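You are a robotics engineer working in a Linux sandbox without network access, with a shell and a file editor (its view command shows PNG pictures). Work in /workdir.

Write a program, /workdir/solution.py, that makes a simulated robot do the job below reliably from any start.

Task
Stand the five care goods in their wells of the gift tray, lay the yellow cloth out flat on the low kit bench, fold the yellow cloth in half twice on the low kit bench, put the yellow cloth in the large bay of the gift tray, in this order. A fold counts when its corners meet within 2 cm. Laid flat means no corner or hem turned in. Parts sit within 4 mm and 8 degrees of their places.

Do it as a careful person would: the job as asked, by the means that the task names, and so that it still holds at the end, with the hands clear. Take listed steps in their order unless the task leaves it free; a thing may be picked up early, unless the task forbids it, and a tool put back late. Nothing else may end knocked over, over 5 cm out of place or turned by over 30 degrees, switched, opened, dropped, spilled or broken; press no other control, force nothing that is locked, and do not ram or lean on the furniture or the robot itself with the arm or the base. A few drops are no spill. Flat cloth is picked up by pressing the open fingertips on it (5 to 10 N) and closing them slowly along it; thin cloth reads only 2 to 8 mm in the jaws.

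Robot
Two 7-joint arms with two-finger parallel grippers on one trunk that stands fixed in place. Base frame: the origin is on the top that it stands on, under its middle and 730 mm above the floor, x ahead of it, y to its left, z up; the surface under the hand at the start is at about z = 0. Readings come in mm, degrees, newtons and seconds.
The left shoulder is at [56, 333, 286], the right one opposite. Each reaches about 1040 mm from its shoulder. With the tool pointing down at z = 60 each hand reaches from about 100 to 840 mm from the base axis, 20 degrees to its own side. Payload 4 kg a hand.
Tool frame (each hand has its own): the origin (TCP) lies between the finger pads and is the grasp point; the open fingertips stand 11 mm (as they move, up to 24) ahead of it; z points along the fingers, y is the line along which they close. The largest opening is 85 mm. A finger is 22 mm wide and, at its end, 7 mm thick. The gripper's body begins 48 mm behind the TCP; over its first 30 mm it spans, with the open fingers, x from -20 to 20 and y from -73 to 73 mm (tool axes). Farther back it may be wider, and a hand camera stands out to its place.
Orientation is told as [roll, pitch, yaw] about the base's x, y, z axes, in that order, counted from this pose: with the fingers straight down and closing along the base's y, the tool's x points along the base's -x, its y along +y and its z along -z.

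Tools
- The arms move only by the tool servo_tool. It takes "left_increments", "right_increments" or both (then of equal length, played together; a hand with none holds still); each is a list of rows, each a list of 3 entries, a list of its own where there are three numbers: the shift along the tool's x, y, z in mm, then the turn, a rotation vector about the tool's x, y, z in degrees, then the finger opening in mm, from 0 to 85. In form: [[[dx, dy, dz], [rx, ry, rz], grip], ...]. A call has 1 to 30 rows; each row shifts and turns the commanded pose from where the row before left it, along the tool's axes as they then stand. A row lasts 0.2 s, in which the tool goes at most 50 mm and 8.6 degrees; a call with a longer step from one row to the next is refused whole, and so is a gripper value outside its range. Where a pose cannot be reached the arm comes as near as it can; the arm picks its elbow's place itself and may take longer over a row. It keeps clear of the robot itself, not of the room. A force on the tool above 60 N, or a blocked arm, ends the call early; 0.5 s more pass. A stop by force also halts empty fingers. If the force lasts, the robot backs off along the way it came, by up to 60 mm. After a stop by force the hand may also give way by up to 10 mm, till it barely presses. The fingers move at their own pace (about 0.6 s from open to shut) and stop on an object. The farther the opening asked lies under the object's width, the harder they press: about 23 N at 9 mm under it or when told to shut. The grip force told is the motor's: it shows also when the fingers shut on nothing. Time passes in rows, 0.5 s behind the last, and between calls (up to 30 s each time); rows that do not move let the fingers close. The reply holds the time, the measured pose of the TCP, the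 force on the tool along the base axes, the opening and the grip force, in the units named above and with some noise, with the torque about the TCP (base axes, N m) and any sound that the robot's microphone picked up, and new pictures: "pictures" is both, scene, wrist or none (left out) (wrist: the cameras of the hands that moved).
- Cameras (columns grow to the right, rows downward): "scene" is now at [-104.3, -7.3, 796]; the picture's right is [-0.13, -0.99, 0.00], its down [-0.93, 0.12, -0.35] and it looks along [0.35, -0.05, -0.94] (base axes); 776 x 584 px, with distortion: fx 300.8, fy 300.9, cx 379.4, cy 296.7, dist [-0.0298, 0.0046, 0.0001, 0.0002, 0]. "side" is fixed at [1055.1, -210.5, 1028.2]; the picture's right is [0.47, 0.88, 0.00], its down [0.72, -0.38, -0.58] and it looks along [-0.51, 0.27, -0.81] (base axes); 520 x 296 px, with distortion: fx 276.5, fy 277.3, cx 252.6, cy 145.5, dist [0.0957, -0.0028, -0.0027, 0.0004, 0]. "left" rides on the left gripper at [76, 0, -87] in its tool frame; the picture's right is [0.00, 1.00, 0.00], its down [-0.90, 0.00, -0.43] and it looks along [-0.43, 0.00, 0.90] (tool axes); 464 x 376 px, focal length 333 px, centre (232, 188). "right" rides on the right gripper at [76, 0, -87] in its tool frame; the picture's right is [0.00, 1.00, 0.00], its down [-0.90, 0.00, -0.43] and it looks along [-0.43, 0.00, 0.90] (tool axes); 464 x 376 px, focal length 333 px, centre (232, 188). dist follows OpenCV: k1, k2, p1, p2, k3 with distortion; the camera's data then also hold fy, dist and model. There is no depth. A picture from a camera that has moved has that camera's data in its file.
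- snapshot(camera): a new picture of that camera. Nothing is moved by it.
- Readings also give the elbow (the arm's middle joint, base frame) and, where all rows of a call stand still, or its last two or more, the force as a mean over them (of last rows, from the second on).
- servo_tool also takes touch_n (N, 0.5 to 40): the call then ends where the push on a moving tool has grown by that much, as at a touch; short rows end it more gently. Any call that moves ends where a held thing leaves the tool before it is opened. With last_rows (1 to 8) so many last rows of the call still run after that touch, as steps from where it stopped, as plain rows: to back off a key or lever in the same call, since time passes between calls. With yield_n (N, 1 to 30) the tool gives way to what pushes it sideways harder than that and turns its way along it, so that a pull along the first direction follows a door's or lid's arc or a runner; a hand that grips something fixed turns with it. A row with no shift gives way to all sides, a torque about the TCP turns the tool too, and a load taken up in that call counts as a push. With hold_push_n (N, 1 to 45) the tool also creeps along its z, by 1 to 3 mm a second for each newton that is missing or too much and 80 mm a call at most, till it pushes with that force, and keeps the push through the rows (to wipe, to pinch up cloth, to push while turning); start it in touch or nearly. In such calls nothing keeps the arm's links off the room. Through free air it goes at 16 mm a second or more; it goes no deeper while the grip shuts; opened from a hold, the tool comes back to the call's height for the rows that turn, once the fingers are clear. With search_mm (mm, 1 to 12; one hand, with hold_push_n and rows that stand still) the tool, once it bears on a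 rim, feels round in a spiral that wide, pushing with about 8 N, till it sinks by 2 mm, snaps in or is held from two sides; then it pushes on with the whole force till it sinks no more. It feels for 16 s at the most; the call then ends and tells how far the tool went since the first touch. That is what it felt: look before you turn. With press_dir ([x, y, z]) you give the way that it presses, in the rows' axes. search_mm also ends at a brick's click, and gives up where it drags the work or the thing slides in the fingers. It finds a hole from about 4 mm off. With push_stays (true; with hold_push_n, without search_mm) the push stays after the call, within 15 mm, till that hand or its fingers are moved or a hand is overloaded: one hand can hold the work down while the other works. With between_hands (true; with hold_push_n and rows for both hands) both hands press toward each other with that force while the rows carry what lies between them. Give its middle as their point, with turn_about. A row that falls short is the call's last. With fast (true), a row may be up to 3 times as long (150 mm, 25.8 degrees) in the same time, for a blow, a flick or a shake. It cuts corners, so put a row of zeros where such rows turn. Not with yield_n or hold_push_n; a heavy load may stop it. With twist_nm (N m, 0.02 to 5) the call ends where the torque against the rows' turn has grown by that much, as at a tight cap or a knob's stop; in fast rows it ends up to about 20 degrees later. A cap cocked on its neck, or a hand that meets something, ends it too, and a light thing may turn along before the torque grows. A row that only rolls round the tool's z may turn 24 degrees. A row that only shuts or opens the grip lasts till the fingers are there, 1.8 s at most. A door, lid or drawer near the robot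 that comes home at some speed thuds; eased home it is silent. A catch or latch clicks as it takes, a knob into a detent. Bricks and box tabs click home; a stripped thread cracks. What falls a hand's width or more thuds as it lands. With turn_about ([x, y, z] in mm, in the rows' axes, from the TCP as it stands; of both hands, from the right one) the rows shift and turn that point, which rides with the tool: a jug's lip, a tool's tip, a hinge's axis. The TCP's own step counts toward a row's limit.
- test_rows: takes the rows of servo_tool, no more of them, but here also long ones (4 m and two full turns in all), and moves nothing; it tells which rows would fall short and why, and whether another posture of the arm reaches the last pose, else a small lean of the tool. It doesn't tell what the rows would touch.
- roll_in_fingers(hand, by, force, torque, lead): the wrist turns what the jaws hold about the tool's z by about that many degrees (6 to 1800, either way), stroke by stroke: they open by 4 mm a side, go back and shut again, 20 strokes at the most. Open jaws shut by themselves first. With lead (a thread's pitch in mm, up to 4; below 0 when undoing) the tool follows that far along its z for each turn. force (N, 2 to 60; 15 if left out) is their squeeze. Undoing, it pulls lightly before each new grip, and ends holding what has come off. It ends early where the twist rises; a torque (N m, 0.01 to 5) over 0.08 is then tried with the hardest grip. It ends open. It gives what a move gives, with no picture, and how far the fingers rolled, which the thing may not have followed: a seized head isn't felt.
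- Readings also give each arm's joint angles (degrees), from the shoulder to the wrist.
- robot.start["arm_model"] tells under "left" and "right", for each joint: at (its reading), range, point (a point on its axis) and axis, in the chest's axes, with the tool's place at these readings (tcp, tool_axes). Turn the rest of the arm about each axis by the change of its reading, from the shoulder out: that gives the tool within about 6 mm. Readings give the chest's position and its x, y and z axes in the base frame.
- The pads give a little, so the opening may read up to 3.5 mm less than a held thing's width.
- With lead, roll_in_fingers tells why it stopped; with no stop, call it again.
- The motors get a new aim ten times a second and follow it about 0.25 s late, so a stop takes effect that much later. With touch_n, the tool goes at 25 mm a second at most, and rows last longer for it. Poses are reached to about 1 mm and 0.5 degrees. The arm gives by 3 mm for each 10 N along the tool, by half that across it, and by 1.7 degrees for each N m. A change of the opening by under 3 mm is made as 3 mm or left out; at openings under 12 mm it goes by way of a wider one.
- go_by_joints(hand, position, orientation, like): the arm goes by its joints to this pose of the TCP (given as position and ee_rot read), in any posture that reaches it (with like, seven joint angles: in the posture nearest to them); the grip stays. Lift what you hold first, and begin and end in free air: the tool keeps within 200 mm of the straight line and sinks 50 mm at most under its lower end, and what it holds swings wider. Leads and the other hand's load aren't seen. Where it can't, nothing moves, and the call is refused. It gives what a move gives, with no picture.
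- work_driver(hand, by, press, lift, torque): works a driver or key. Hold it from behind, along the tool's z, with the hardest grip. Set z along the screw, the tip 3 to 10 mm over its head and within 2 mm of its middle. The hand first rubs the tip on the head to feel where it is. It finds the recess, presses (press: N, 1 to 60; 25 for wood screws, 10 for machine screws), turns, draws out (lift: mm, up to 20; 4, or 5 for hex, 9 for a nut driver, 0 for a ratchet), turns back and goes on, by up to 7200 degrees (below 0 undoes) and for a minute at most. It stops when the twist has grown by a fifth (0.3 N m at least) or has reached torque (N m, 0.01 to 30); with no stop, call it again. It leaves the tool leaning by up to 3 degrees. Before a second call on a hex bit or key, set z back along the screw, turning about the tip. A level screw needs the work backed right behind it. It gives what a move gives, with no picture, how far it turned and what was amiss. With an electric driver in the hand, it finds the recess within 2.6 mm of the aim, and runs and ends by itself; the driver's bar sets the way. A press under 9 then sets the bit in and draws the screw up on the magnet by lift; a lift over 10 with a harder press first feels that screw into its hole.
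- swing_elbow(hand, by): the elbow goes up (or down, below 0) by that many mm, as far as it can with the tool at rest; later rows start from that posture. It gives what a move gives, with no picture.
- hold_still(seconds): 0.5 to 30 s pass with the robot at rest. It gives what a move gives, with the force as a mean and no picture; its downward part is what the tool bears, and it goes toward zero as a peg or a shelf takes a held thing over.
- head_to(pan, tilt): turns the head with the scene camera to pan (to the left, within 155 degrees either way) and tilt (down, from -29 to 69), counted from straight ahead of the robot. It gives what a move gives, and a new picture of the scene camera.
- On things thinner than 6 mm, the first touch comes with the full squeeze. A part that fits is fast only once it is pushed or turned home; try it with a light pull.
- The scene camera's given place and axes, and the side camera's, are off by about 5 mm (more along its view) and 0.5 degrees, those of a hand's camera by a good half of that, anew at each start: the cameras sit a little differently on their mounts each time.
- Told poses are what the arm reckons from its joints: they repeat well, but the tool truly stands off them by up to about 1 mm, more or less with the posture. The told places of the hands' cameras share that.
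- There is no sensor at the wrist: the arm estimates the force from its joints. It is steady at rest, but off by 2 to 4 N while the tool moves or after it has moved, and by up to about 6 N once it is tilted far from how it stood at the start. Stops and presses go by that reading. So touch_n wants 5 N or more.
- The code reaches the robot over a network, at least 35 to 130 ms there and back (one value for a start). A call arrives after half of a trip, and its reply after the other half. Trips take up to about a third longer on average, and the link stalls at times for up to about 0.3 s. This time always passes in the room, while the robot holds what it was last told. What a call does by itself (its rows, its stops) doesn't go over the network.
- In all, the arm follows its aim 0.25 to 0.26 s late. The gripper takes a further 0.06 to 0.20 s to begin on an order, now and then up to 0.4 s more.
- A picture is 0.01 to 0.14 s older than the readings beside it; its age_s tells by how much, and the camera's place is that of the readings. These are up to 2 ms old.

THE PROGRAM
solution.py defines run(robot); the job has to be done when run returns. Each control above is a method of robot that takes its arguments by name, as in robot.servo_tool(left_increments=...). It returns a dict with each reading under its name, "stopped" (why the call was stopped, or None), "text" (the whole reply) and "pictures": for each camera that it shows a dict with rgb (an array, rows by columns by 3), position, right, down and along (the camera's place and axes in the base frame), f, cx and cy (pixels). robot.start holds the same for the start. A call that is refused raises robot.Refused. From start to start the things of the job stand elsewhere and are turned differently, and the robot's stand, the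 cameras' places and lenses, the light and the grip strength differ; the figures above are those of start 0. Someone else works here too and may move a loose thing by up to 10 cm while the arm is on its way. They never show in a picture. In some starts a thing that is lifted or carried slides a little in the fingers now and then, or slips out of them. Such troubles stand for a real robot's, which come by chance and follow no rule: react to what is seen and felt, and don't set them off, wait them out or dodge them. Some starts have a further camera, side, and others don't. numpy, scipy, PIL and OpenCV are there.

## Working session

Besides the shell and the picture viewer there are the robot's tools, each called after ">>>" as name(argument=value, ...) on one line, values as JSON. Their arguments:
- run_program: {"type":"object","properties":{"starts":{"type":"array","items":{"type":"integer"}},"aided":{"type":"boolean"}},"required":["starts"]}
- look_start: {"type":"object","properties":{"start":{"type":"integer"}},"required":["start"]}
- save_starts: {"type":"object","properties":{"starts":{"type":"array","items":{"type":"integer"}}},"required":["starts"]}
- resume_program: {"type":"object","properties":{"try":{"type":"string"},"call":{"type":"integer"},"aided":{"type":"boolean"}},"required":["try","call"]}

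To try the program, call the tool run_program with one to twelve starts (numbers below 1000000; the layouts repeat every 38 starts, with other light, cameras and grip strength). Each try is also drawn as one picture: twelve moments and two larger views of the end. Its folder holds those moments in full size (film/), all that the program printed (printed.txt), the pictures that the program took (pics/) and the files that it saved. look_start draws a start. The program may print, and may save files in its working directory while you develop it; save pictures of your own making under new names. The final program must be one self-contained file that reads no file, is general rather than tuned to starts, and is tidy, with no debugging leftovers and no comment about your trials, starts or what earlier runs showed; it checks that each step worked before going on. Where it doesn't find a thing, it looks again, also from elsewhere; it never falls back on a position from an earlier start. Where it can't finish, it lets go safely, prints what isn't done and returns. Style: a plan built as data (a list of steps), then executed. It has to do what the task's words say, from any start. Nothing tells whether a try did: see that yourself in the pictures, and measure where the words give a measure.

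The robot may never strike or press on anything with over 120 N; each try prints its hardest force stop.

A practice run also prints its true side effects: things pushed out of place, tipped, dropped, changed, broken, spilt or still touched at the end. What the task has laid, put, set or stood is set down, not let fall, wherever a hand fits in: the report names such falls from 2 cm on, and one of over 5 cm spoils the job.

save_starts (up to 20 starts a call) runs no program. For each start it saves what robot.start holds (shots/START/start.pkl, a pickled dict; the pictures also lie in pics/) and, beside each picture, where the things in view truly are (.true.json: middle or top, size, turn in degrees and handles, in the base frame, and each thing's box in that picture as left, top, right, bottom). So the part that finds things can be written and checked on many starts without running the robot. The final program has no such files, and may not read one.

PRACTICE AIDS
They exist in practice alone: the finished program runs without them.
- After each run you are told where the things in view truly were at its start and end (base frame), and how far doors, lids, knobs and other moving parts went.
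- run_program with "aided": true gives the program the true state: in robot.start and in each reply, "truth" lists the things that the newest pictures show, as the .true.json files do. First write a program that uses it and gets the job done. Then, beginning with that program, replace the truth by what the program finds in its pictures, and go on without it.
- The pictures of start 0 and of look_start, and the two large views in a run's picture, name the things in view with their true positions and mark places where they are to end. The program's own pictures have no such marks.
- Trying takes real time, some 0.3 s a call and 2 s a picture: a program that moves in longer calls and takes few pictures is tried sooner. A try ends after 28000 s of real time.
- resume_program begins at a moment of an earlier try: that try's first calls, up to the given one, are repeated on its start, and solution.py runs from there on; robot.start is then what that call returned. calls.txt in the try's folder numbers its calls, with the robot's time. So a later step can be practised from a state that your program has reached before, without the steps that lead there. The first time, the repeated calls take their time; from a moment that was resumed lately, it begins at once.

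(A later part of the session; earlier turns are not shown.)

View /workdir/dev/a.png

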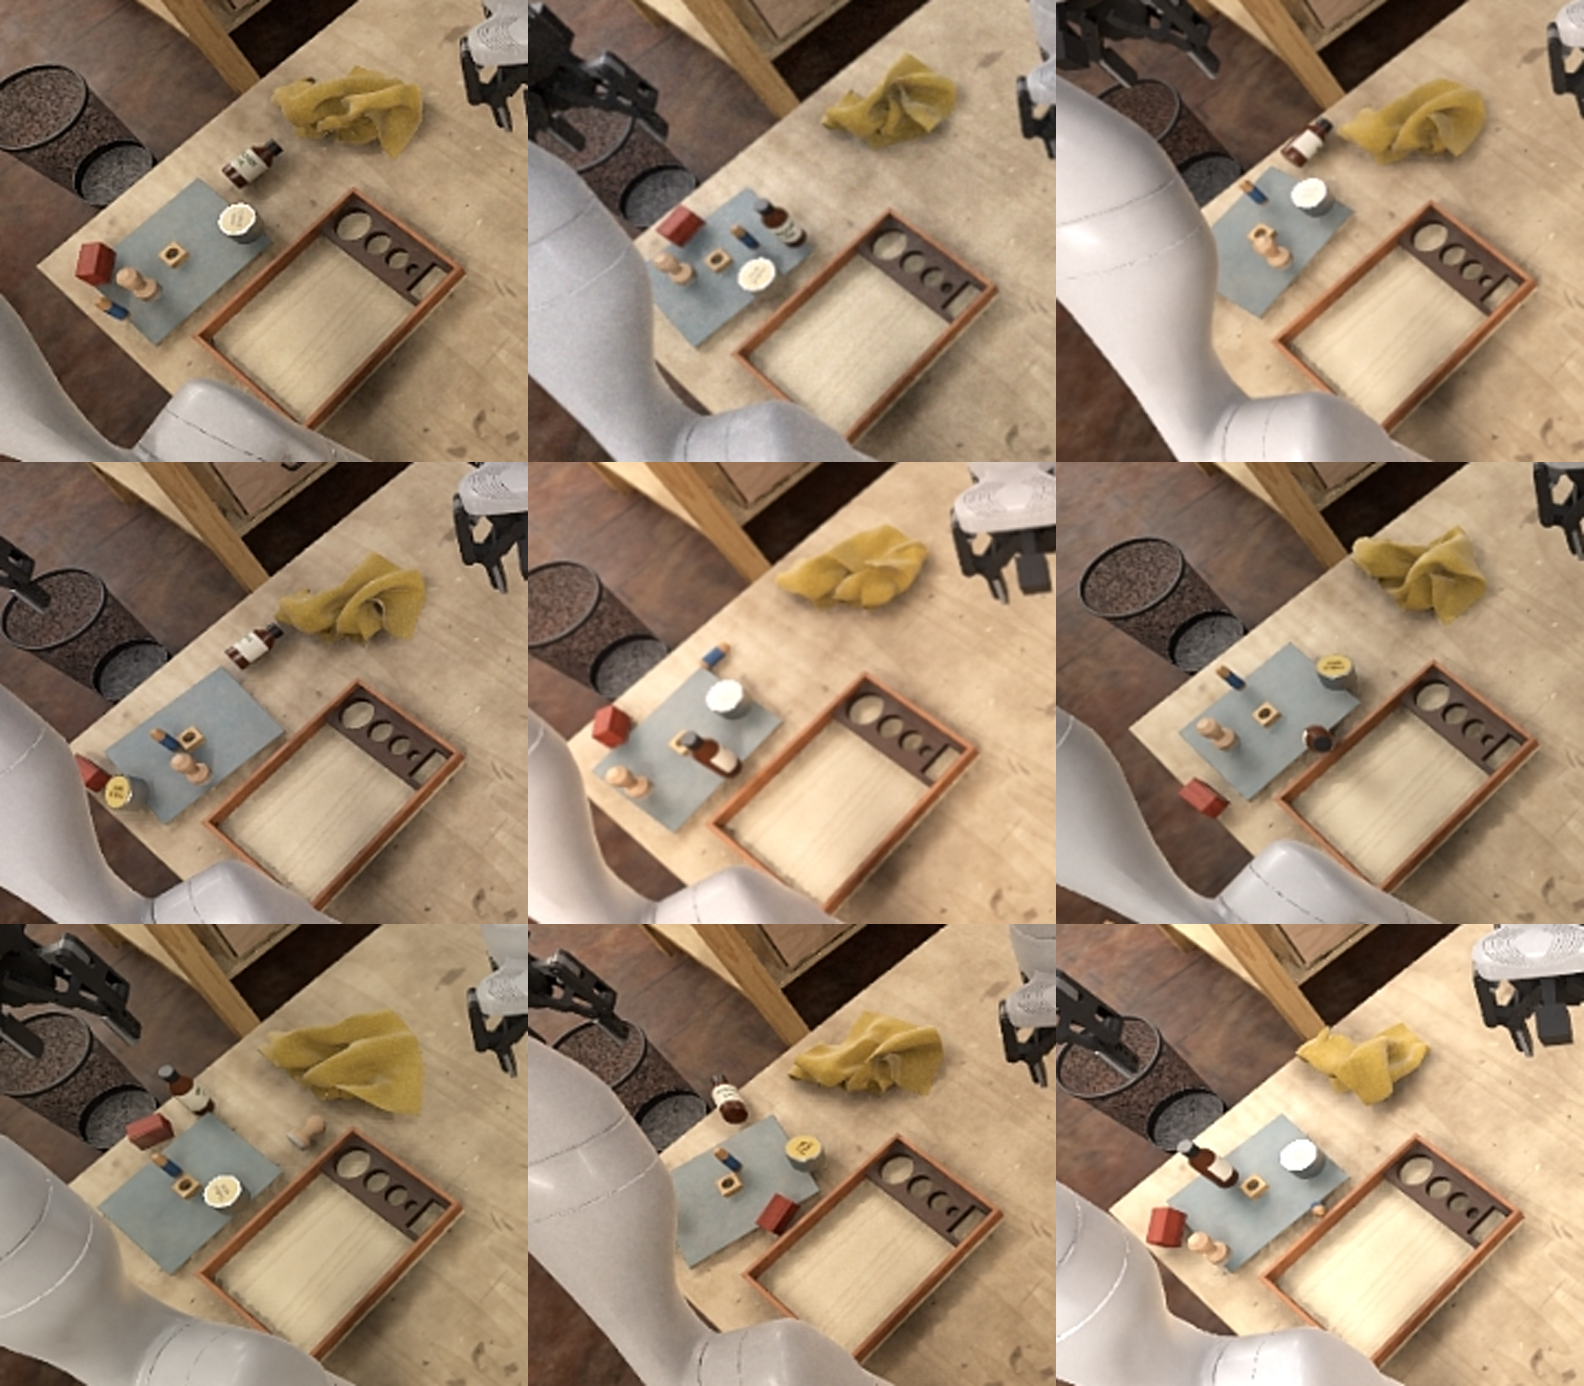

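View /workdir/dev/b.png

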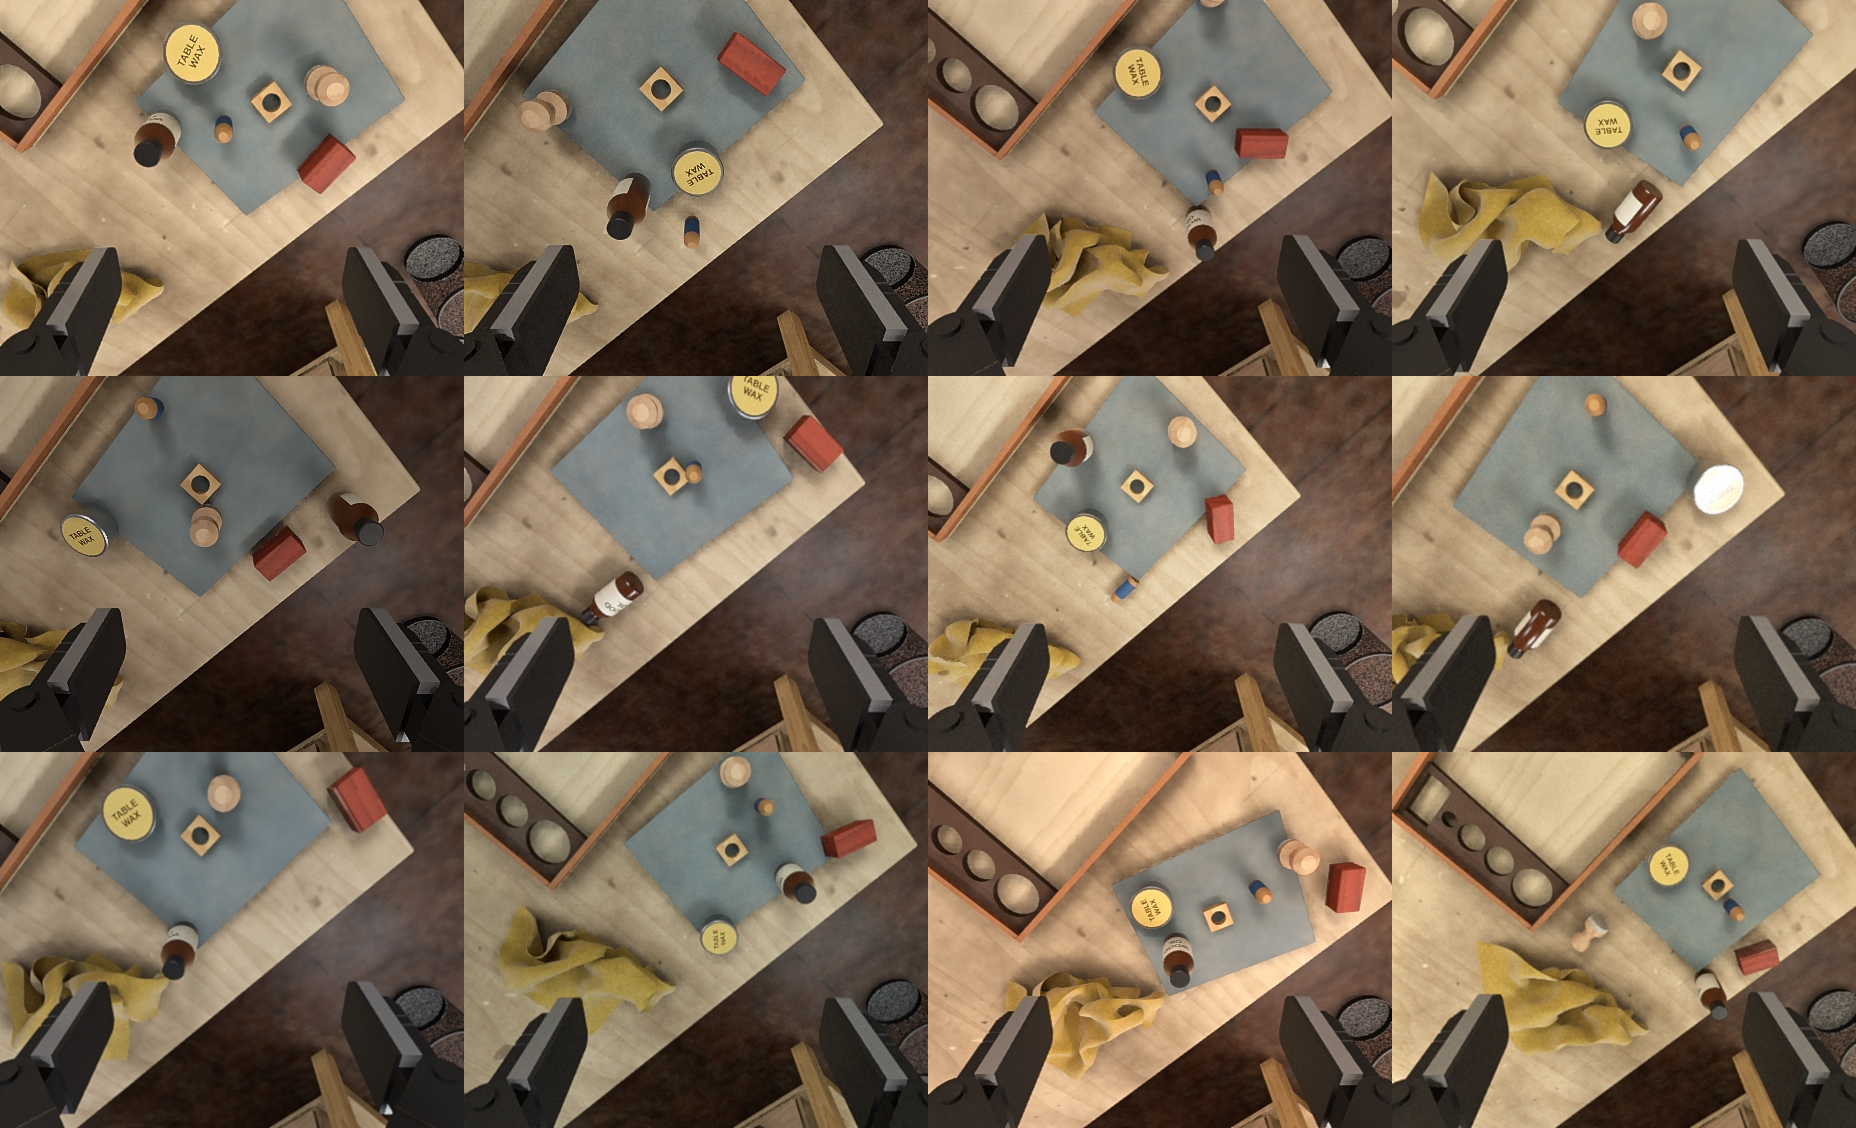

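```bash
cd /workdir; cat > dev/base0.py <<'E'
import math, time, pickle
import numpy as np, cv2
from scipy.spatial.transform import Rotation as Rot

R0 = np.diag([-1.0, 1.0, -1.0])
def rpy(r, p, y):
    return Rot.from_euler('xyz', [r, p, y], degrees=True).as_matrix() @ R0
def rv(v):
    return Rot.from_rotvec(np.asarray(v, float), degrees=True).as_matrix()
def tov(R):
    return Rot.from_matrix(R).as_rotvec(degrees=True)

class Bot:
    def __init__(s, robot):
        s.r = robot; s.last = robot.start; s.grip = {h: min(85, s.last[h + '_gripper_width']) for h in ('left', 'right')}
        s.log = []
    def pose(s, h):
        return np.array(s.last[h + '_position'], float), rpy(*s.last[h + '_ee_rot'])
    def rows(s, h, way, step, turn, n=None):
        p, R = s.pose(h); out = []; g = s.grip[h]
        for k, w in enumerate(way):
            q = p if w[0] is None else np.array(w[0], float); Q = R if w[1] is None else w[1]
            g = g if len(w) < 3 or w[2] is None else w[2]
            v = tov(R.T @ Q)
            m = n[k] if n else max(1, math.ceil(np.linalg.norm(q - p) / step), math.ceil(np.linalg.norm(v) / turn))
            for i in range(m):
                out.append([(R.T @ (q - p) / m).tolist(), (v / m).tolist(), float(g)])
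                R = R @ rv(v / m)
            p = q
        s.grip[h] = g
        return out
    def count(s, h, way, step, turn):
        p, R = s.pose(h); n = []
        for w in way:
            q = p if w[0] is None else np.array(w[0], float); Q = R if w[1] is None else w[1]
            n.append(max(1, math.ceil(np.linalg.norm(q - p) / step), math.ceil(np.linalg.norm(tov(R.T @ Q)) / turn)))
            p, R = q, Q
        return n
    def go(s, ways, step=45, turn=8, pictures=None, **kw):
        n = np.max([s.count(h, w, step, turn) for h, w in ways.items()], axis=0).tolist()
        rows = {h: s.rows(h, w, step, turn, n) for h, w in ways.items()}
        N = sum(n)
        for i in range(0, N, 30):
            a = {h + '_increments': r[i:i + 30] for h, r in rows.items()}
            if pictures and i + 30 >= N: a['pictures'] = pictures
            s.last = s.r.servo_tool(**a, **kw)
            if s.last['stopped']:
                print('STOPPED', s.last['stopped']); break
        return s.last
    def show(s, tag=''):
        L = s.last
        print(tag, 't', L['clock'], *[f"| {h[0]} {L[h+'_position']} {L[h+'_ee_rot']} F{L[h+'_wrist_force']} w{L[h+'_gripper_width']} g{L[h+'_grip_force']}" for h in ('left', 'right')])
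E
cat dev/base0.py > solution.py; cat >> solution.py <<'E'

def run(robot):
    b = Bot(robot)
    t=time.time()
    b.go({'left': [([330, 500, 300], rpy(0,0,0))], 'right': [([300,-250,300], rpy(0,0,0))]}, pictures='both'); b.show()
    print(b.last['text']); print(b.last.keys()); print(time.time()-t)
    for p, R in [([420, 300, 120], rpy(0, 15, 45)), ([440, 330, 70], rpy(0, 25, 45)), ([380, 270, 70], rpy(0, 25, 45)), ([470, 600, 200], rpy(0, 15, 0)), ([470, 600, 120], rpy(0, -15, 0)), ([470, 600, 120], rpy(0, -15, 45)), ([680, 380, 200], rpy(0, 15, 0)),([680, 380, 140], rpy(0, 0, 0))]:
        t=time.time()
        b.go({'left': [(p, R)]}, pictures='wrist'); b.show(str(p)); print(b.last['left_joint angles'], time.time()-t)
    print(b.last['text'])
    r=robot.head_to(pan=20, tilt=55); print(r['text'])
    r=robot.snapshot(camera='side'); print(r['text'], r.keys())
    r=robot.test_rows(left_increments=[[[0,0,0],[0,0,170],85],[[0,0,0],[0,0,170],85]]); print(r)
E
```

```text
(no output)
```

>>> run_program(starts=[0], aided=true)

```text
start 0: the program ran to its end; ended at 23 s after 12 calls; force stops 0; side effects: none; picture: runs/003_start0/film.png
truly, at the start (base frame, mm): tin of table wax middle [458.0, 497.0, 22.0], turned 179.0 degrees; small oil bottle middle [564.0, 493.0, 17.0], turned -140.0 degrees; turned wax dauber middle [375.0, 619.0, 36.0], turned 57.0 degrees; blue filler stick middle [345.0, 651.0, 33.0], turned -49.0 degrees; red rubbing block middle [421.0, 690.0, 24.0], turned -90.0 degrees; yellow cloth middle [648.0, 372.0, 18.0], its own corners [[719.0, 419.0, 1.0], [616.0, 445.0, 1.0], [555.0, 298.0, 1.0], [738.0, 358.0, 5.0]], 29% lying open; low kit bench top [304.0, 92.0, 0.0], turned -135.0 degrees; large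 bay of the gift tray top [297.0, 396.0, 6.0], turned -135.0 degrees; care goods board middle [426.0, 592.0, 10.0], turned -136.0 degrees; gift tray middle [322.0, 371.0, 13.0], turned -135.0 degrees
truly, at the end (base frame, mm): tin of table wax middle [458.0, 497.0, 22.0], turned 179.0 degrees; small oil bottle middle [564.0, 493.0, 17.0], turned -140.0 degrees; turned wax dauber middle [375.0, 619.0, 36.0], turned 57.0 degrees; blue filler stick middle [345.0, 651.0, 33.0], turned -49.0 degrees; red rubbing block middle [421.0, 690.0, 24.0], turned -90.0 degrees; yellow cloth middle [648.0, 372.0, 18.0], its own corners [[719.0, 419.0, 1.0], [616.0, 445.0, 1.0], [555.0, 298.0, 1.0], [738.0, 358.0, 5.0]], 29% lying open; low kit bench top [304.0, 92.0, 0.0], turned -135.0 degrees; large bay of the gift tray top [297.0, 396.0, 6.0], turned -135.0 degrees; care goods board middle [426.0, 592.0, 10.0], turned -136.0 degrees; gift tray middle [322.0, 371.0, 13.0], turned -135.0 degrees
ion: [0.0, -0.0, 285.7]
chest axes: [[1.0, 0.0, 0.0], [0.0, 1.0, 0.0], [0.0, 0.0, 1.0]]
head pan, tilt: [-7.5, 69.5]
clock: 22.7
left_position: [679.8, 379.8, 140.1]
left_ee_rot: [-0.1, 0.3, 0.4]
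left_wrist_force: [-0.1, 0.7, 1.7]
left_wrist_torque: [-0.12, 0.03, 0.01]
left_gripper_width: 85.3
left_grip_force: 0.1
left_joint angles: [12.2, 54.7, 41.3, 59.3, -33.5, 76.9, -156.9]
left_elbow: [398.9, 263.9, 525.9]
right_position: [299.7, -250.0, 300.0]
right_ee_rot: [0.0, 0.0, 0.0]
right_wrist_force: [1.8, 1.4, -1.0]
right_wrist_torque: [-0.11, 0.35, -0.09]
right_gripper_width: 85.3
right_grip_force: 0.1
right_joint angles: [23.1, -6.6, 4.4, 114.0, 0.5, 72.5, 161.1]
right_elbow: [18.1, -354.1, 704.1]
chest position: [0.0, -0.0, 285.7]
chest axes: [[1.0, 0.0, 0.0], [0.0, 1.0, 0.0], [0.0, 0.0, 1.0]]
head pan, tilt: [19.9, 55.1]
taken dict_keys(['stopped', 'text', 'taken', 'truth', 'pictures'])
{'stopped': None, 'text': 'every row is in reach', 'every row is in reach': '', 'truth': [{'name': 'tin of table wax', 'centre': [458.0, 497.0, 22.0], 'size': [50.0, 50.0, 26.0], 'yaw': 179.0, 'tilt': 0, 'foot_top_z': [9.0, 35.0]}, {'name': 'small oil bottle', 'centre': [564.0, 493.0, 17.0], 'size': [34.0, 34.0, 83.0], 'yaw': -140.0, 'tilt': 90, 'foot_top_z': [-2.0, 36.0]}, {'name': 'turned wax dauber', 'centre': [375.0, 619.0, 36.0], 'size': [30.0, 30.0, 53.0], 'yaw': 57.0, 'tilt': 0, 'foot_top_z': [9.0, 62.0]}, {'name': 'blue filler stick', 'centre': [345.0, 651.0, 33.0], 'size': [16.0, 16.0, 47.0], 'yaw': -49.0, 'tilt': 0, 'foot_top_z': [9.0, 56.0]}, {'name': 'red rubbing block', 'centre': [421.0, 690.0, 24.0], 'size': [26.0, 50.0, 30.0], 'yaw': -90.0, 'tilt': 0, 'foot_top_z': [9.0, 39.0]}, {'name': 'yellow cloth', 'centre': [648.0, 372.0, 18.0], 'corners': [[555.0, 298.0, 1.0], [665.0, 254.0, 24.0], [702.0, 472.0, 7.0], [683.0, 481.0, 10.0]], 'top_z': 54.0, 'own_corners': [[719.0, 419.0, 1.0], [616.0, 445.0, 1.0], [555.0, 298.0, 1.0], [738.0, 358.0, 5.0]], 'lies_open': 0.29},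 {'name': 'low kit bench', 'top': [304.0, 92.0, 0.0], 'size': [1180.0, 780.0], 'yaw': -135.0}, {'name': 'large bay of the gift tray', 'top': [297.0, 396.0, 6.0], 'size': [194.0, 200.0], 'yaw': -135.0}, {'name': 'care goods board', 'centre': [426.0, 592.0, 10.0], 'size': [170.0, 200.0, 19.0], 'yaw': -136.0, 'tilt': 0, 'foot_top_z': [0.0, 19.0]}, {'name': 'gift tray', 'centre': [322.0, 371.0, 13.0], 'size': [210.0, 286.0, 26.0], 'yaw': -135.0, 'tilt': 0, 'foot_top_z': [0.0, 26.0]}], 'pictures': {}}
```

```bash
cd /workdir; ls -R runs/003_start0 | head -70; grep -v '^\(left\|right\|chest\|head\|clock\)' runs/003_start0/printed.txt | cut -c1-260; cat runs/003_start0/calls.txt
```

```text
runs/003_start0:
calls.txt
film
film.png
pics
printed.txt
solution.py

runs/003_start0/film:
00_0s.png
01_3s.png
02_3s.png
03_8s.png
04_8s.png
05_13s.png
06_13s.png
07_19s.png
08_19s.png
09_23s.png
10_23s.png
11_23s.png

runs/003_start0/pics:
000_left.json
000_left.png
000_right.json
000_right.png
000_scene.json
000_scene.png
000_side.json
000_side.png
001_left.json
001_left.png
001_right.json
001_right.png
001_scene.json
001_scene.png
002_left.json
002_left.png
003_left.json
003_left.png
005_left.json
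005_left.png
006_left.json
006_left.png
008_left.json
008_left.png
009_left.json
009_left.png
010_left.json
010_left.png
012_left.json
012_left.png
013_scene.json
013_scene.png
014_side.json
014_side.png
 t 2.7 | l [330.3, 500.6, 300.3] [-0.1, 0.0, 0.2] F[-1.3, 1.5, -1.1] w85.3 g0.0 | r [299.7, -249.9, 300.0] [0.0, 0.0, 0.0] F[1.9, 2.0, -1.7] w85.3 g0.0
dict_keys(['stopped', 'text', 'clock', 'left_position', 'left_ee_rot', 'left_wrist_force', 'left_wrist_torque', 'left_gripper_width', 'left_grip_force', 'left_joint angles', 'left_elbow', 'right_position', 'right_ee_rot', 'right_wrist_force', 'right_wrist_torq
4.675754547119141
[420, 300, 120] t 6.1 | l [418.9, 299.5, 119.0] [0.3, 14.7, 44.6] F[-0.8, -0.3, 2.2] w85.3 g0.0 | r [299.7, -249.9, 300.0] [0.0, 0.0, 0.0] F[1.9, 1.9, -1.5] w85.3 g0.1
[38.4, 44.3, 66.3, 110.2, -46.4, 73.9, -175.5] 4.2840657234191895
[440, 330, 70] t 7.8 | l [441.0, 330.0, 71.2] [-0.6, 25.3, 45.0] F[-0.2, -0.1, 2.8] w85.3 g0.0 | r [299.7, -250.0, 300.0] [0.0, 0.0, 0.0] F[2.0, 1.9, -1.8] w85.3 g0.0
[23.2, 56.4, 60.2, 100.0, -51.7, 84.6, -168.3] 2.360523223876953
[380, 270, 70] t 9.6 | l [379.4, 270.4, 68.5] [0.4, 25.0, 45.4] F[-1.5, 1.2, 1.0] w85.3 g0.1 | r [299.7, -249.9, 300.0] [0.0, 0.0, 0.0] F[2.1, 2.0, -1.5] w85.3 g0.0
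[34.1, 52.1, 61.4, 113.7, -53.0, 78.0, -168.7] 2.818373441696167
[470, 600, 200] t 13.0 | l [471.4, 598.4, 200.5] [0.0, 14.9, -0.3] F[-0.1, -0.2, 2.6] w85.3 g0.0 | r [299.7, -249.9, 300.0] [0.0, 0.0, 0.0] F[2.1, 1.7, -1.5] w85.3 g0.0
[-0.7, 48.5, 58.8, 73.2, -28.1, 87.9, -124.1] 3.876305103302002
[470, 600, 120] t 14.5 | l [469.2, 600.0, 120.5] [0.0, -14.6, -0.1] F[-1.2, 3.1, 2.4] w85.3 g0.1 | r [299.6, -250.0, 299.9] [0.0, 0.0, 0.0] F[2.1, 1.9, -1.6] w85.3 g0.0
[-7.6, 36.7, 47.6, 107.7, -53.4, 48.2, -95.4] 2.702406883239746
[470, 600, 120] t 16.3 | l [470.7, 600.1, 120.2] [-0.3, -15.5, 45.4] F[-3.4, -0.2, 0.1] w85.3 g0.1 | r [299.7, -249.9, 300.0] [0.0, 0.0, 0.0] F[1.9, 1.9, -1.4] w85.3 g0.1
[9.3, 41.6, 62.8, 111.3, -56.7, 43.5, -142.5] 2.656863212585449
[680, 380, 200] t 19.4 | l [679.7, 380.2, 199.3] [0.2, 15.1, -0.2] F[-1.4, -0.5, 0.0] w85.3 g0.0 | r [299.7, -250.0, 300.0] [0.0, 0.0, 0.0] F[1.9, 1.7, -1.3] w85.3 g0.1
[-1.8, 69.2, 30.8, 9.4, -27.1, 117.6, -172.3] 3.5462164878845215
[680, 380, 140] t 21.2 | l [679.8, 380.0, 140.6] [-0.1, 0.2, 0.4] F[-0.2, 0.7, 1.6] w85.3 g0.0 | r [299.7, -249.9, 300.0] [0.0, 0.0, 0.0] F[2.1, 1.5, -1.3] w85.3 g0.1
[12.2, 54.6, 41.3, 59.4, -33.6, 76.9, -156.9] 2.8764681816101074
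taken dict_keys(['stopped', 'text', 'taken', 'truth', 'pictures'])
{'stopped': None, 'text': 'every row is in reach', 'every row is in reach': '', 'truth': [{'name': 'tin of table wax', 'centre': [458.0, 497.0, 22.0], 'size': [50.0, 50.0, 26.0], 'yaw': 179.0, 'tilt': 0, 'foot_top_z': [9.0, 35.0]}, {'name': 'small oil bottle',
1 2.7 s servo_tool
2 6.1 s servo_tool
3 7.8 s servo_tool
4 9.6 s servo_tool
5 13.0 s servo_tool
6 14.5 s servo_tool
7 16.3 s servo_tool
8 19.4 s servo_tool
9 21.2 s servo_tool
10 22.7 s head_to
11 22.8 s snapshot
12 22.9 s test_rows
```

```bash
cd /workdir; cat > dev/mont.py <<'E'
import cv2,sys,numpy as np,glob,os
def mont(files,out,cols=4,scale=1.0,label=True):
    ims=[]
    for f in files:
        im=cv2.imread(f) if isinstance(f,str) else f
        if scale!=1: im=cv2.resize(im,None,fx=scale,fy=scale,interpolation=cv2.INTER_CUBIC if scale>1 else cv2.INTER_AREA)
        if label and isinstance(f,str): cv2.putText(im,os.path.basename(f)[:-4],(3,14),0,0.5,(0,255,0),1)
        ims.append(im)
    H=max(i.shape[0] for i in ims);W=max(i.shape[1] for i in ims)
    rows=(len(ims)+cols-1)//cols
    M=np.zeros((rows*H,min(cols,len(ims))*W,3),np.uint8)
    for k,i in enumerate(ims): M[k//cols*H:k//cols*H+i.shape[0],k%cols*W:k%cols*W+i.shape[1]]=i
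    cv2.imwrite(out,M)
if __name__=='__main__':
    mont(sys.argv[4:],sys.argv[1],int(sys.argv[2]),float(sys.argv[3]))
E
python3 dev/mont.py dev/a.png 3 1.25 runs/003_start0/pics/0{01,02,03,05,06,08,09,10,12}_left.png
```

```text
(no output)
```

View /workdir/dev/a.png

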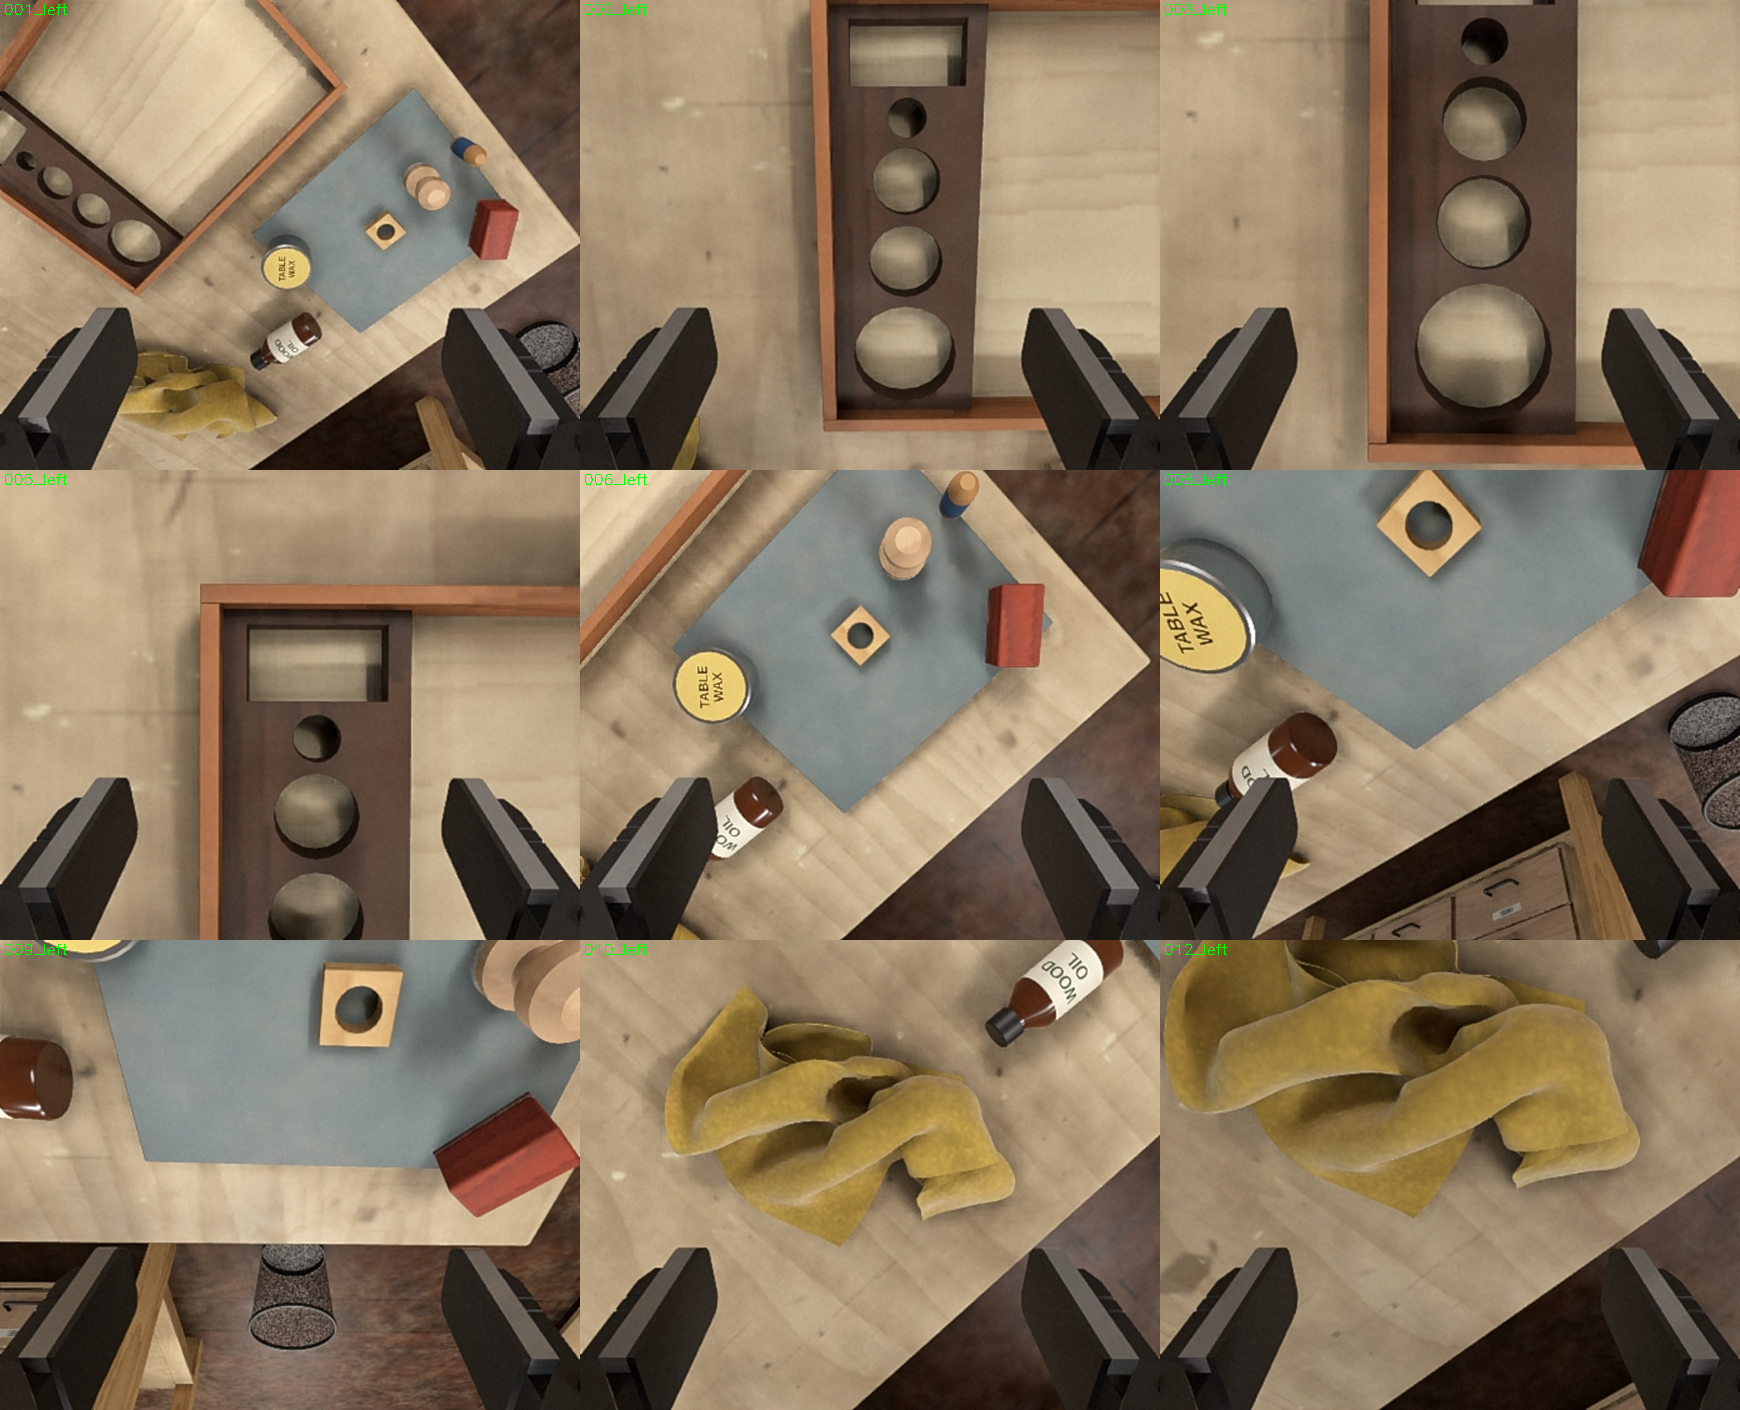

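```bash
cd /workdir; cat >> dev/base0.py <<'E'

def cloth_truth(b):
    for t in b.last.get('truth', []):
        if t['name'] == 'yellow cloth': return t
def pinch(b, h, xy, yaw, width=30, z0=60, push=7, pitch=0):
    R = rpy(0, pitch, yaw)
    b.go({h: [([xy[0], xy[1], z0 + 60], R, width), ([xy[0], xy[1], z0], R, width)]}); b.show('above')
    b.go({h: [([xy[0], xy[1], 5], R, width)]}, step=5, touch_n=6); b.show('touch')
    n = 8
    rows = [[[0,0,0],[0,0,0], width]] * 2 + [[[0,0,0],[0,0,0], width * (1 - (i + 1) / n)] for i in range(n)] + [[[0,0,0],[0,0,0],0]]
    b.last = b.r.servo_tool(**{h + '_increments': rows}, hold_push_n=push, pictures='wrist'); b.grip[h] = 0; b.show('pinched')
E
cat dev/base0.py > solution.py; cat >> solution.py <<'E'

def run(robot):
    b = Bot(robot)
    t=time.time()
    b.go({'left': [([555, 298, 200], rpy(0,0,-45))], 'right': [([300,-300,300], rpy(0,0,0))]}, pictures='wrist'); b.show()
    print(cloth_truth(b))
    pinch(b,'left',[555+14,298+12],-45,width=30); print(time.time()-t)
    print(b.last['text'])
    p,R=b.pose('left')
    b.go({'left': [(p+[0,0,60], R)]}, step=20,pictures='wrist'); b.show(); print(cloth_truth(b),time.time()-t)
    b.go({'left': [([600,330,480], R)]}, step=30,pictures='both'); b.show(); print(cloth_truth(b),time.time()-t)
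    robot.snapshot(camera='side')
    b.go({'left': [([450,100,480], R)],'right':[([300,-250,300], rpy(0,-50,60))]}, step=30,pictures='both'); b.show(); print(cloth_truth(b),time.time()-t)
    robot.snapshot(camera='side')
    b.go({'left': [([330,-130,400], R),([380,-80,250], R),([580,120,40], R)],'right':[([200,-450,300], rpy(0,0,0)),(None,None),(None,None)]}, step=30,pictures='both'); b.show(); print(cloth_truth(b),time.time()-t)
    b.go({'left': [([600,140,25], R),(None,None,40),(None,None,40),([600,140,100],R),([500,300,300],R)]}, step=30,pictures='both'); b.show(); print(cloth_truth(b),time.time()-t)
    b.go({'right':[([430,0,330], rpy(0,20,-45))]}, step=40,pictures='both'); b.show(); print(cloth_truth(b),time.time()-t)
E
```

```text
(no output)
```

>>> run_program(starts=[0], aided=true)

```text
start 0: the program ran to its end; ended at 43 s after 12 calls; force stops 0; side effects: none; picture: runs/004_start0/film.png
truly, at the start (base frame, mm): tin of table wax middle [458.0, 497.0, 22.0], turned 179.0 degrees; small oil bottle middle [564.0, 493.0, 17.0], turned -140.0 degrees; turned wax dauber middle [375.0, 619.0, 36.0], turned 57.0 degrees; blue filler stick middle [345.0, 651.0, 33.0], turned -49.0 degrees; red rubbing block middle [421.0, 690.0, 24.0], turned -90.0 degrees; yellow cloth middle [648.0, 372.0, 18.0], its own corners [[719.0, 419.0, 1.0], [616.0, 445.0, 1.0], [555.0, 298.0, 1.0], [738.0, 358.0, 5.0]], 29% lying open; low kit bench top [304.0, 92.0, 0.0], turned -135.0 degrees; large bay of the gift tray top [297.0, 396.0, 6.0], turned -135.0 degrees; care goods board middle [426.0, 592.0, 10.0], turned -136.0 degrees; gift tray middle [322.0, 371.0, 13.0], turned -135.0 degrees
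truly, at the end (base frame, mm): tin of table wax middle [458.0, 497.0, 22.0], turned 179.0 degrees; small oil bottle middle [564.0, 493.0, 17.0], turned -140.0 degrees; turned wax dauber middle [375.0, 619.0, 36.0], turned 57.0 degrees; red rubbing block middle [421.0, 690.0, 24.0], turned -90.0 degrees; yellow cloth middle [645.0, 370.0, 17.0], its own corners [[713.0, 421.0, 2.0], [616.0, 448.0, 1.0], [561.0, 298.0, 1.0], [738.0, 358.0, 5.0]], 29% lying open; low kit bench top [304.0, 92.0, 0.0], turned -135.0 degrees; large bay of the gift tray top [297.0, 396.0, 6.0], turned -135.0 degrees; gift tray middle [322.0, 371.0, 13.0], turned -135.0 degrees; care goods board middle [426.0, 592.0, 10.0], turned -136.0 degrees
473.0, 9.0], [674.0, 480.0, 9.0]], 'top_z': 52.0, 'own_corners': [[713.0, 421.0, 2.0], [616.0, 448.0, 1.0], [561.0, 298.0, 1.0], [738.0, 358.0, 5.0]], 'lies_open': 0.29} 64.4289801120758
 t 26.1 | l [597.8, 330.9, 455.3] [0.4, -0.1, -44.6] F[-0.4, -0.9, 0.9] w0.0 g0.0 | r [299.9, -300.0, 300.5] [0.0, 0.0, 0.0] F[1.3, 1.2, -1.8] w85.3 g0.1
{'name': 'yellow cloth', 'centre': [645.0, 370.0, 17.0], 'corners': [[561.0, 298.0, 1.0], [669.0, 252.0, 26.0], [694.0, 473.0, 9.0], [674.0, 480.0, 9.0]], 'top_z': 52.0, 'own_corners': [[713.0, 421.0, 2.0], [616.0, 448.0, 1.0], [561.0, 298.0, 1.0], [738.0, 358.0, 5.0]], 'lies_open': 0.29} 70.01124548912048
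 t 29.1 | l [448.6, 99.5, 480.5] [0.2, 0.0, -45.4] F[0.4, 1.0, 1.5] w0.0 g0.0 | r [299.5, -250.1, 300.2] [0.0, -50.0, 60.0] F[0.9, -1.8, 0.7] w85.3 g0.1
{'name': 'yellow cloth', 'centre': [645.0, 370.0, 17.0], 'corners': [[561.0, 298.0, 1.0], [669.0, 252.0, 26.0], [694.0, 473.0, 9.0], [674.0, 480.0, 9.0]], 'top_z': 52.0, 'own_corners': [[713.0, 421.0, 2.0], [616.0, 448.0, 1.0], [561.0, 298.0, 1.0], [738.0, 358.0, 5.0]], 'lies_open': 0.29} 76.74924945831299
 t 35.5 | l [580.6, 120.0, 39.2] [0.1, 0.1, -44.9] F[-1.1, 1.9, -0.3] w0.0 g0.1 | r [200.1, -449.7, 300.3] [-0.1, 0.0, -0.1] F[1.0, 2.7, -0.9] w85.3 g0.1
{'name': 'yellow cloth', 'centre': [645.0, 370.0, 17.0], 'corners': [[561.0, 298.0, 1.0], [669.0, 252.0, 26.0], [694.0, 473.0, 9.0], [674.0, 480.0, 9.0]], 'top_z': 52.0, 'own_corners': [[713.0, 421.0, 2.0], [616.0, 448.0, 1.0], [561.0, 298.0, 1.0], [738.0, 358.0, 5.0]], 'lies_open': 0.29} 85.22835540771484
 t 39.9 | l [500.1, 300.5, 301.3] [0.3, -0.1, -45.4] F[-0.6, -0.6, 0.7] w40.0 g0.1 | r [200.1, -449.7, 300.3] [-0.1, 0.0, -0.1] F[0.9, 2.7, -0.7] w85.3 g0.0
{'name': 'yellow cloth', 'centre': [645.0, 370.0, 17.0], 'corners': [[561.0, 298.0, 1.0], [669.0, 252.0, 26.0], [694.0, 473.0, 9.0], [674.0, 480.0, 9.0]], 'top_z': 52.0, 'own_corners': [[713.0, 421.0, 2.0], [616.0, 448.0, 1.0], [561.0, 298.0, 1.0], [738.0, 358.0, 5.0]], 'lies_open': 0.29} 91.1866397857666
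 t 43.3 | l [500.3, 300.2, 300.7] [0.2, 0.1, -45.4] F[-1.1, -0.9, 0.7] w40.0 g0.1 | r [430.2, -0.0, 330.0] [0.0, 20.0, -45.0] F[0.7, -0.4, -0.9] w85.3 g0.1
{'name': 'yellow cloth', 'centre': [645.0, 370.0, 17.0], 'corners': [[561.0, 298.0, 1.0], [669.0, 252.0, 26.0], [694.0, 473.0, 9.0], [674.0, 480.0, 9.0]], 'top_z': 52.0, 'own_corners': [[713.0, 421.0, 2.0], [616.0, 448.0, 1.0], [561.0, 298.0, 1.0], [738.0, 358.0, 5.0]], 'lies_open': 0.29} 96.02718901634216
```

```bash
cd /workdir; head -32 runs/004_start0/printed.txt | cut -c1-220 | grep -v '^\(right\|chest\|head\)'; ls runs/004_start0/pics | grep png | tr '\n' ' '; cat runs/004_start0/calls.txt;  python3 dev/mont.py dev/a.png 3 1 $(ls runs/004_start0/pics/*_left.png | sed -n 2,4p)
```

```text
 t 3.5 | l [555.7, 296.9, 199.6] [-0.1, 0.3, -45.1] F[-1.4, 0.8, 1.6] w85.3 g0.0 | r [299.8, -301.0, 300.9] [0.1, -0.1, -0.1] F[1.4, 1.3, -1.9] w85.3 g0.1
{'name': 'yellow cloth', 'centre': [648.0, 372.0, 18.0], 'corners': [[555.0, 298.0, 1.0], [665.0, 254.0, 24.0], [702.0, 472.0, 7.0], [683.0, 481.0, 10.0]], 'top_z': 54.0, 'own_corners': [[719.0, 419.0, 1.0], [616.0, 445.
above t 5.4 | l [568.9, 311.4, 59.9] [0.0, -0.3, -45.0] F[1.1, -0.2, 2.8] w29.5 g0.1 | r [299.9, -300.0, 300.4] [0.0, 0.0, 0.0] F[1.0, 1.0, -2.1] w85.3 g0.1
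STOPPED stopped in row 9 (left hand): the force on the tool changed by as much as was asked; the commanded pose now lies on the row's line, as far along as the tool got
touch t 7.8 | l [569.6, 310.7, 24.7] [0.0, -0.3, -45.0] F[-0.7, 0.4, 3.5] w29.5 g0.0 | r [299.9, -300.0, 300.5] [0.0, 0.0, 0.0] F[1.2, 1.2, -2.1] w85.3 g0.0
pinched t 21.2 | l [570.2, 310.1, 25.4] [0.2, 0.1, -45.1] F[-0.7, 0.7, 7.0] w0.0 g1.3 | r [299.9, -300.0, 300.5] [0.0, 0.0, 0.0] F[1.3, 1.1, -1.9] w85.3 g0.0
59.52905774116516
clock: 21.2
left_position: [570.2, 310.1, 25.4]
left_ee_rot: [0.2, 0.1, -45.1]
left_wrist_force: [-0.7, 0.7, 7.0]
left_mean force: [-1.08, 0.6, 6.92]
left_wrist_torque: [-0.26, -0.17, -0.02]
left_gripper_width: 0.0
left_grip_force: 1.3
left_joint angles: [3.3, 46.7, 1.7, 92.8, -1.7, 40.4, -135.8]
left_elbow: [366.0, 318.2, 574.1]
left joints allow a turn about the tool's z of: [360.0, -80.0]
 t 22.6 | l [569.0, 310.5, 82.8] [0.2, 0.1, -45.1] F[-0.5, 1.5, 0.9] w0.0 g0.1 | r [299.9, -300.0, 300.4] [0.0, 0.0, 0.0] F[1.2, 0.9, -1.8] w85.3 g0.1
{'name': 'yellow cloth', 'centre': [645.0, 370.0, 17.0], 'corners': [[561.0, 298.0, 1.0], [669.0, 252.0, 26.0], [694.0, 473.0, 9.0], [674.0, 480.0, 9.0]], 'top_z': 52.0, 'own_corners': [[713.0, 421.0, 2.0], [616.0, 448.0
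000_left.png 000_right.png 000_scene.png 000_side.png 001_left.png 001_right.png 005_left.png 007_left.png 008_left.png 008_scene.png 009_side.png 010_left.png 010_right.png 010_scene.png 011_side.png 012_left.png 012_right.png 012_scene.png 013_left.png 013_scene.png 014_right.png 014_scene.png 1 3.5 s servo_tool
2 5.4 s servo_tool
3 7.8 s servo_tool
4 21.2 s servo_tool
5 22.6 s servo_tool
6 26.1 s servo_tool
7 26.2 s snapshot
8 29.1 s servo_tool
9 29.3 s snapshot
10 35.5 s servo_tool
11 39.9 s servo_tool
12 43.3 s servo_tool
```

View /workdir/dev/a.png

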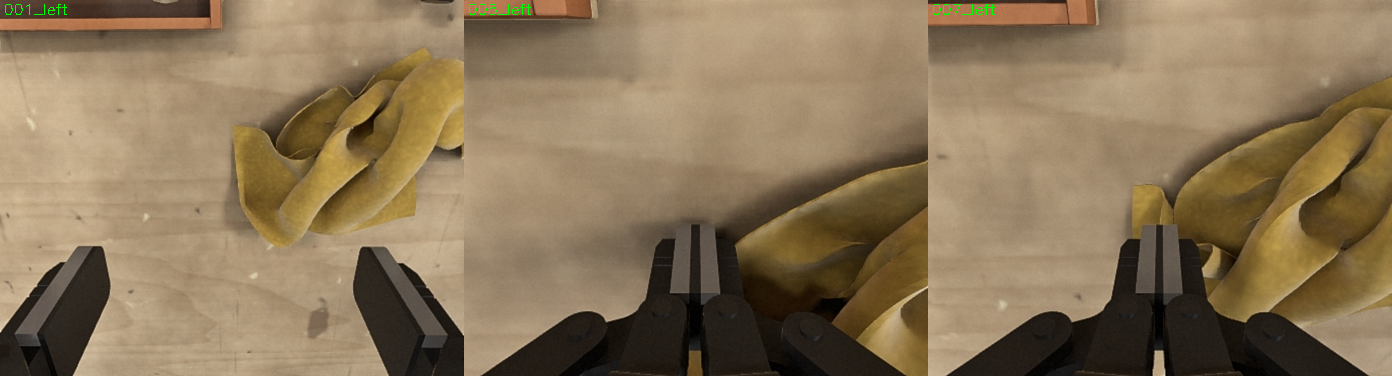

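```bash
cd /workdir; cat >> dev/base0.py <<'E'
def pinch(b, h, xy, yaw, width=50, z0=60, push=7, pitch=0, n=3):
    R = rpy(0, pitch, yaw)
    b.go({h: [([xy[0], xy[1], z0 + 60], R, width), ([xy[0], xy[1], z0], R, width)]})
    b.go({h: [([xy[0], xy[1], 5], R, width)]}, step=5, touch_n=6); b.show('touch')
    rows = [[[0,0,0],[0,0,0], width * (1 - (i + 1) / n)] for i in range(n)]
    b.last = b.r.servo_tool(**{h + '_increments': rows}, hold_push_n=push, pictures='wrist'); b.grip[h] = 0; b.show('pinched')
def oc(b):
    t=cloth_truth(b)
    return (t['own_corners'], t['lies_open']) if t else None
E
cat dev/base0.py > solution.py; cat >> solution.py <<'E'

def run(robot):
    b = Bot(robot)
    t=time.time()
    b.go({'left': [([555, 298, 200], rpy(0,0,-45))], 'right': [([300,-300,300], rpy(0,0,0))]}, pictures='wrist'); b.show()
    T=cloth_truth(b); c=np.array(T['centre'][:2]); k=min(T['own_corners'],key=lambda q:q[0]+q[1]+q[2]*3); k=np.array(k[:2])
    d=(c-k)/np.linalg.norm(c-k); print(k,d)
    pinch(b,'left',k+d*40,math.degrees(math.atan2(d[1],d[0]))-90,width=60); print(time.time()-t)
    p,R=b.pose('left')
    b.go({'left': [(p+[0,0,60], R)]}, step=20,pictures='wrist'); b.show(); print(oc(b),time.time()-t)
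    b.go({'left': [([p[0],p[1],450], R)]}, step=30,pictures='both'); b.show(); print(oc(b),time.time()-t)
    robot.snapshot(camera='side')
    b.go({'left': [([450,100,480], R)],'right':[([300,-250,300], rpy(0,-50,60))]}, step=30,pictures='both'); b.show(); print(oc(b),time.time()-t)
    robot.snapshot(camera='side')
    b.go({'left': [([330,-130,400], R),([380,-80,250], R),([580,120,40], R)],'right':[([200,-450,300], rpy(0,0,0)),(None,None),(None,None)]}, step=30,pictures='both'); b.show(); print(oc(b),time.time()-t)
    b.go({'left': [([600,140,25], R),(None,None,40),([600,140,100],R),([500,300,300],R)]}, step=30); b.show(); print(time.time()-t)
    b.go({'right':[([430,0,330], rpy(0,20,-45))]}, step=40,pictures='both'); b.show(); print(oc(b),time.time()-t)
E
```

```text
(no output)
```

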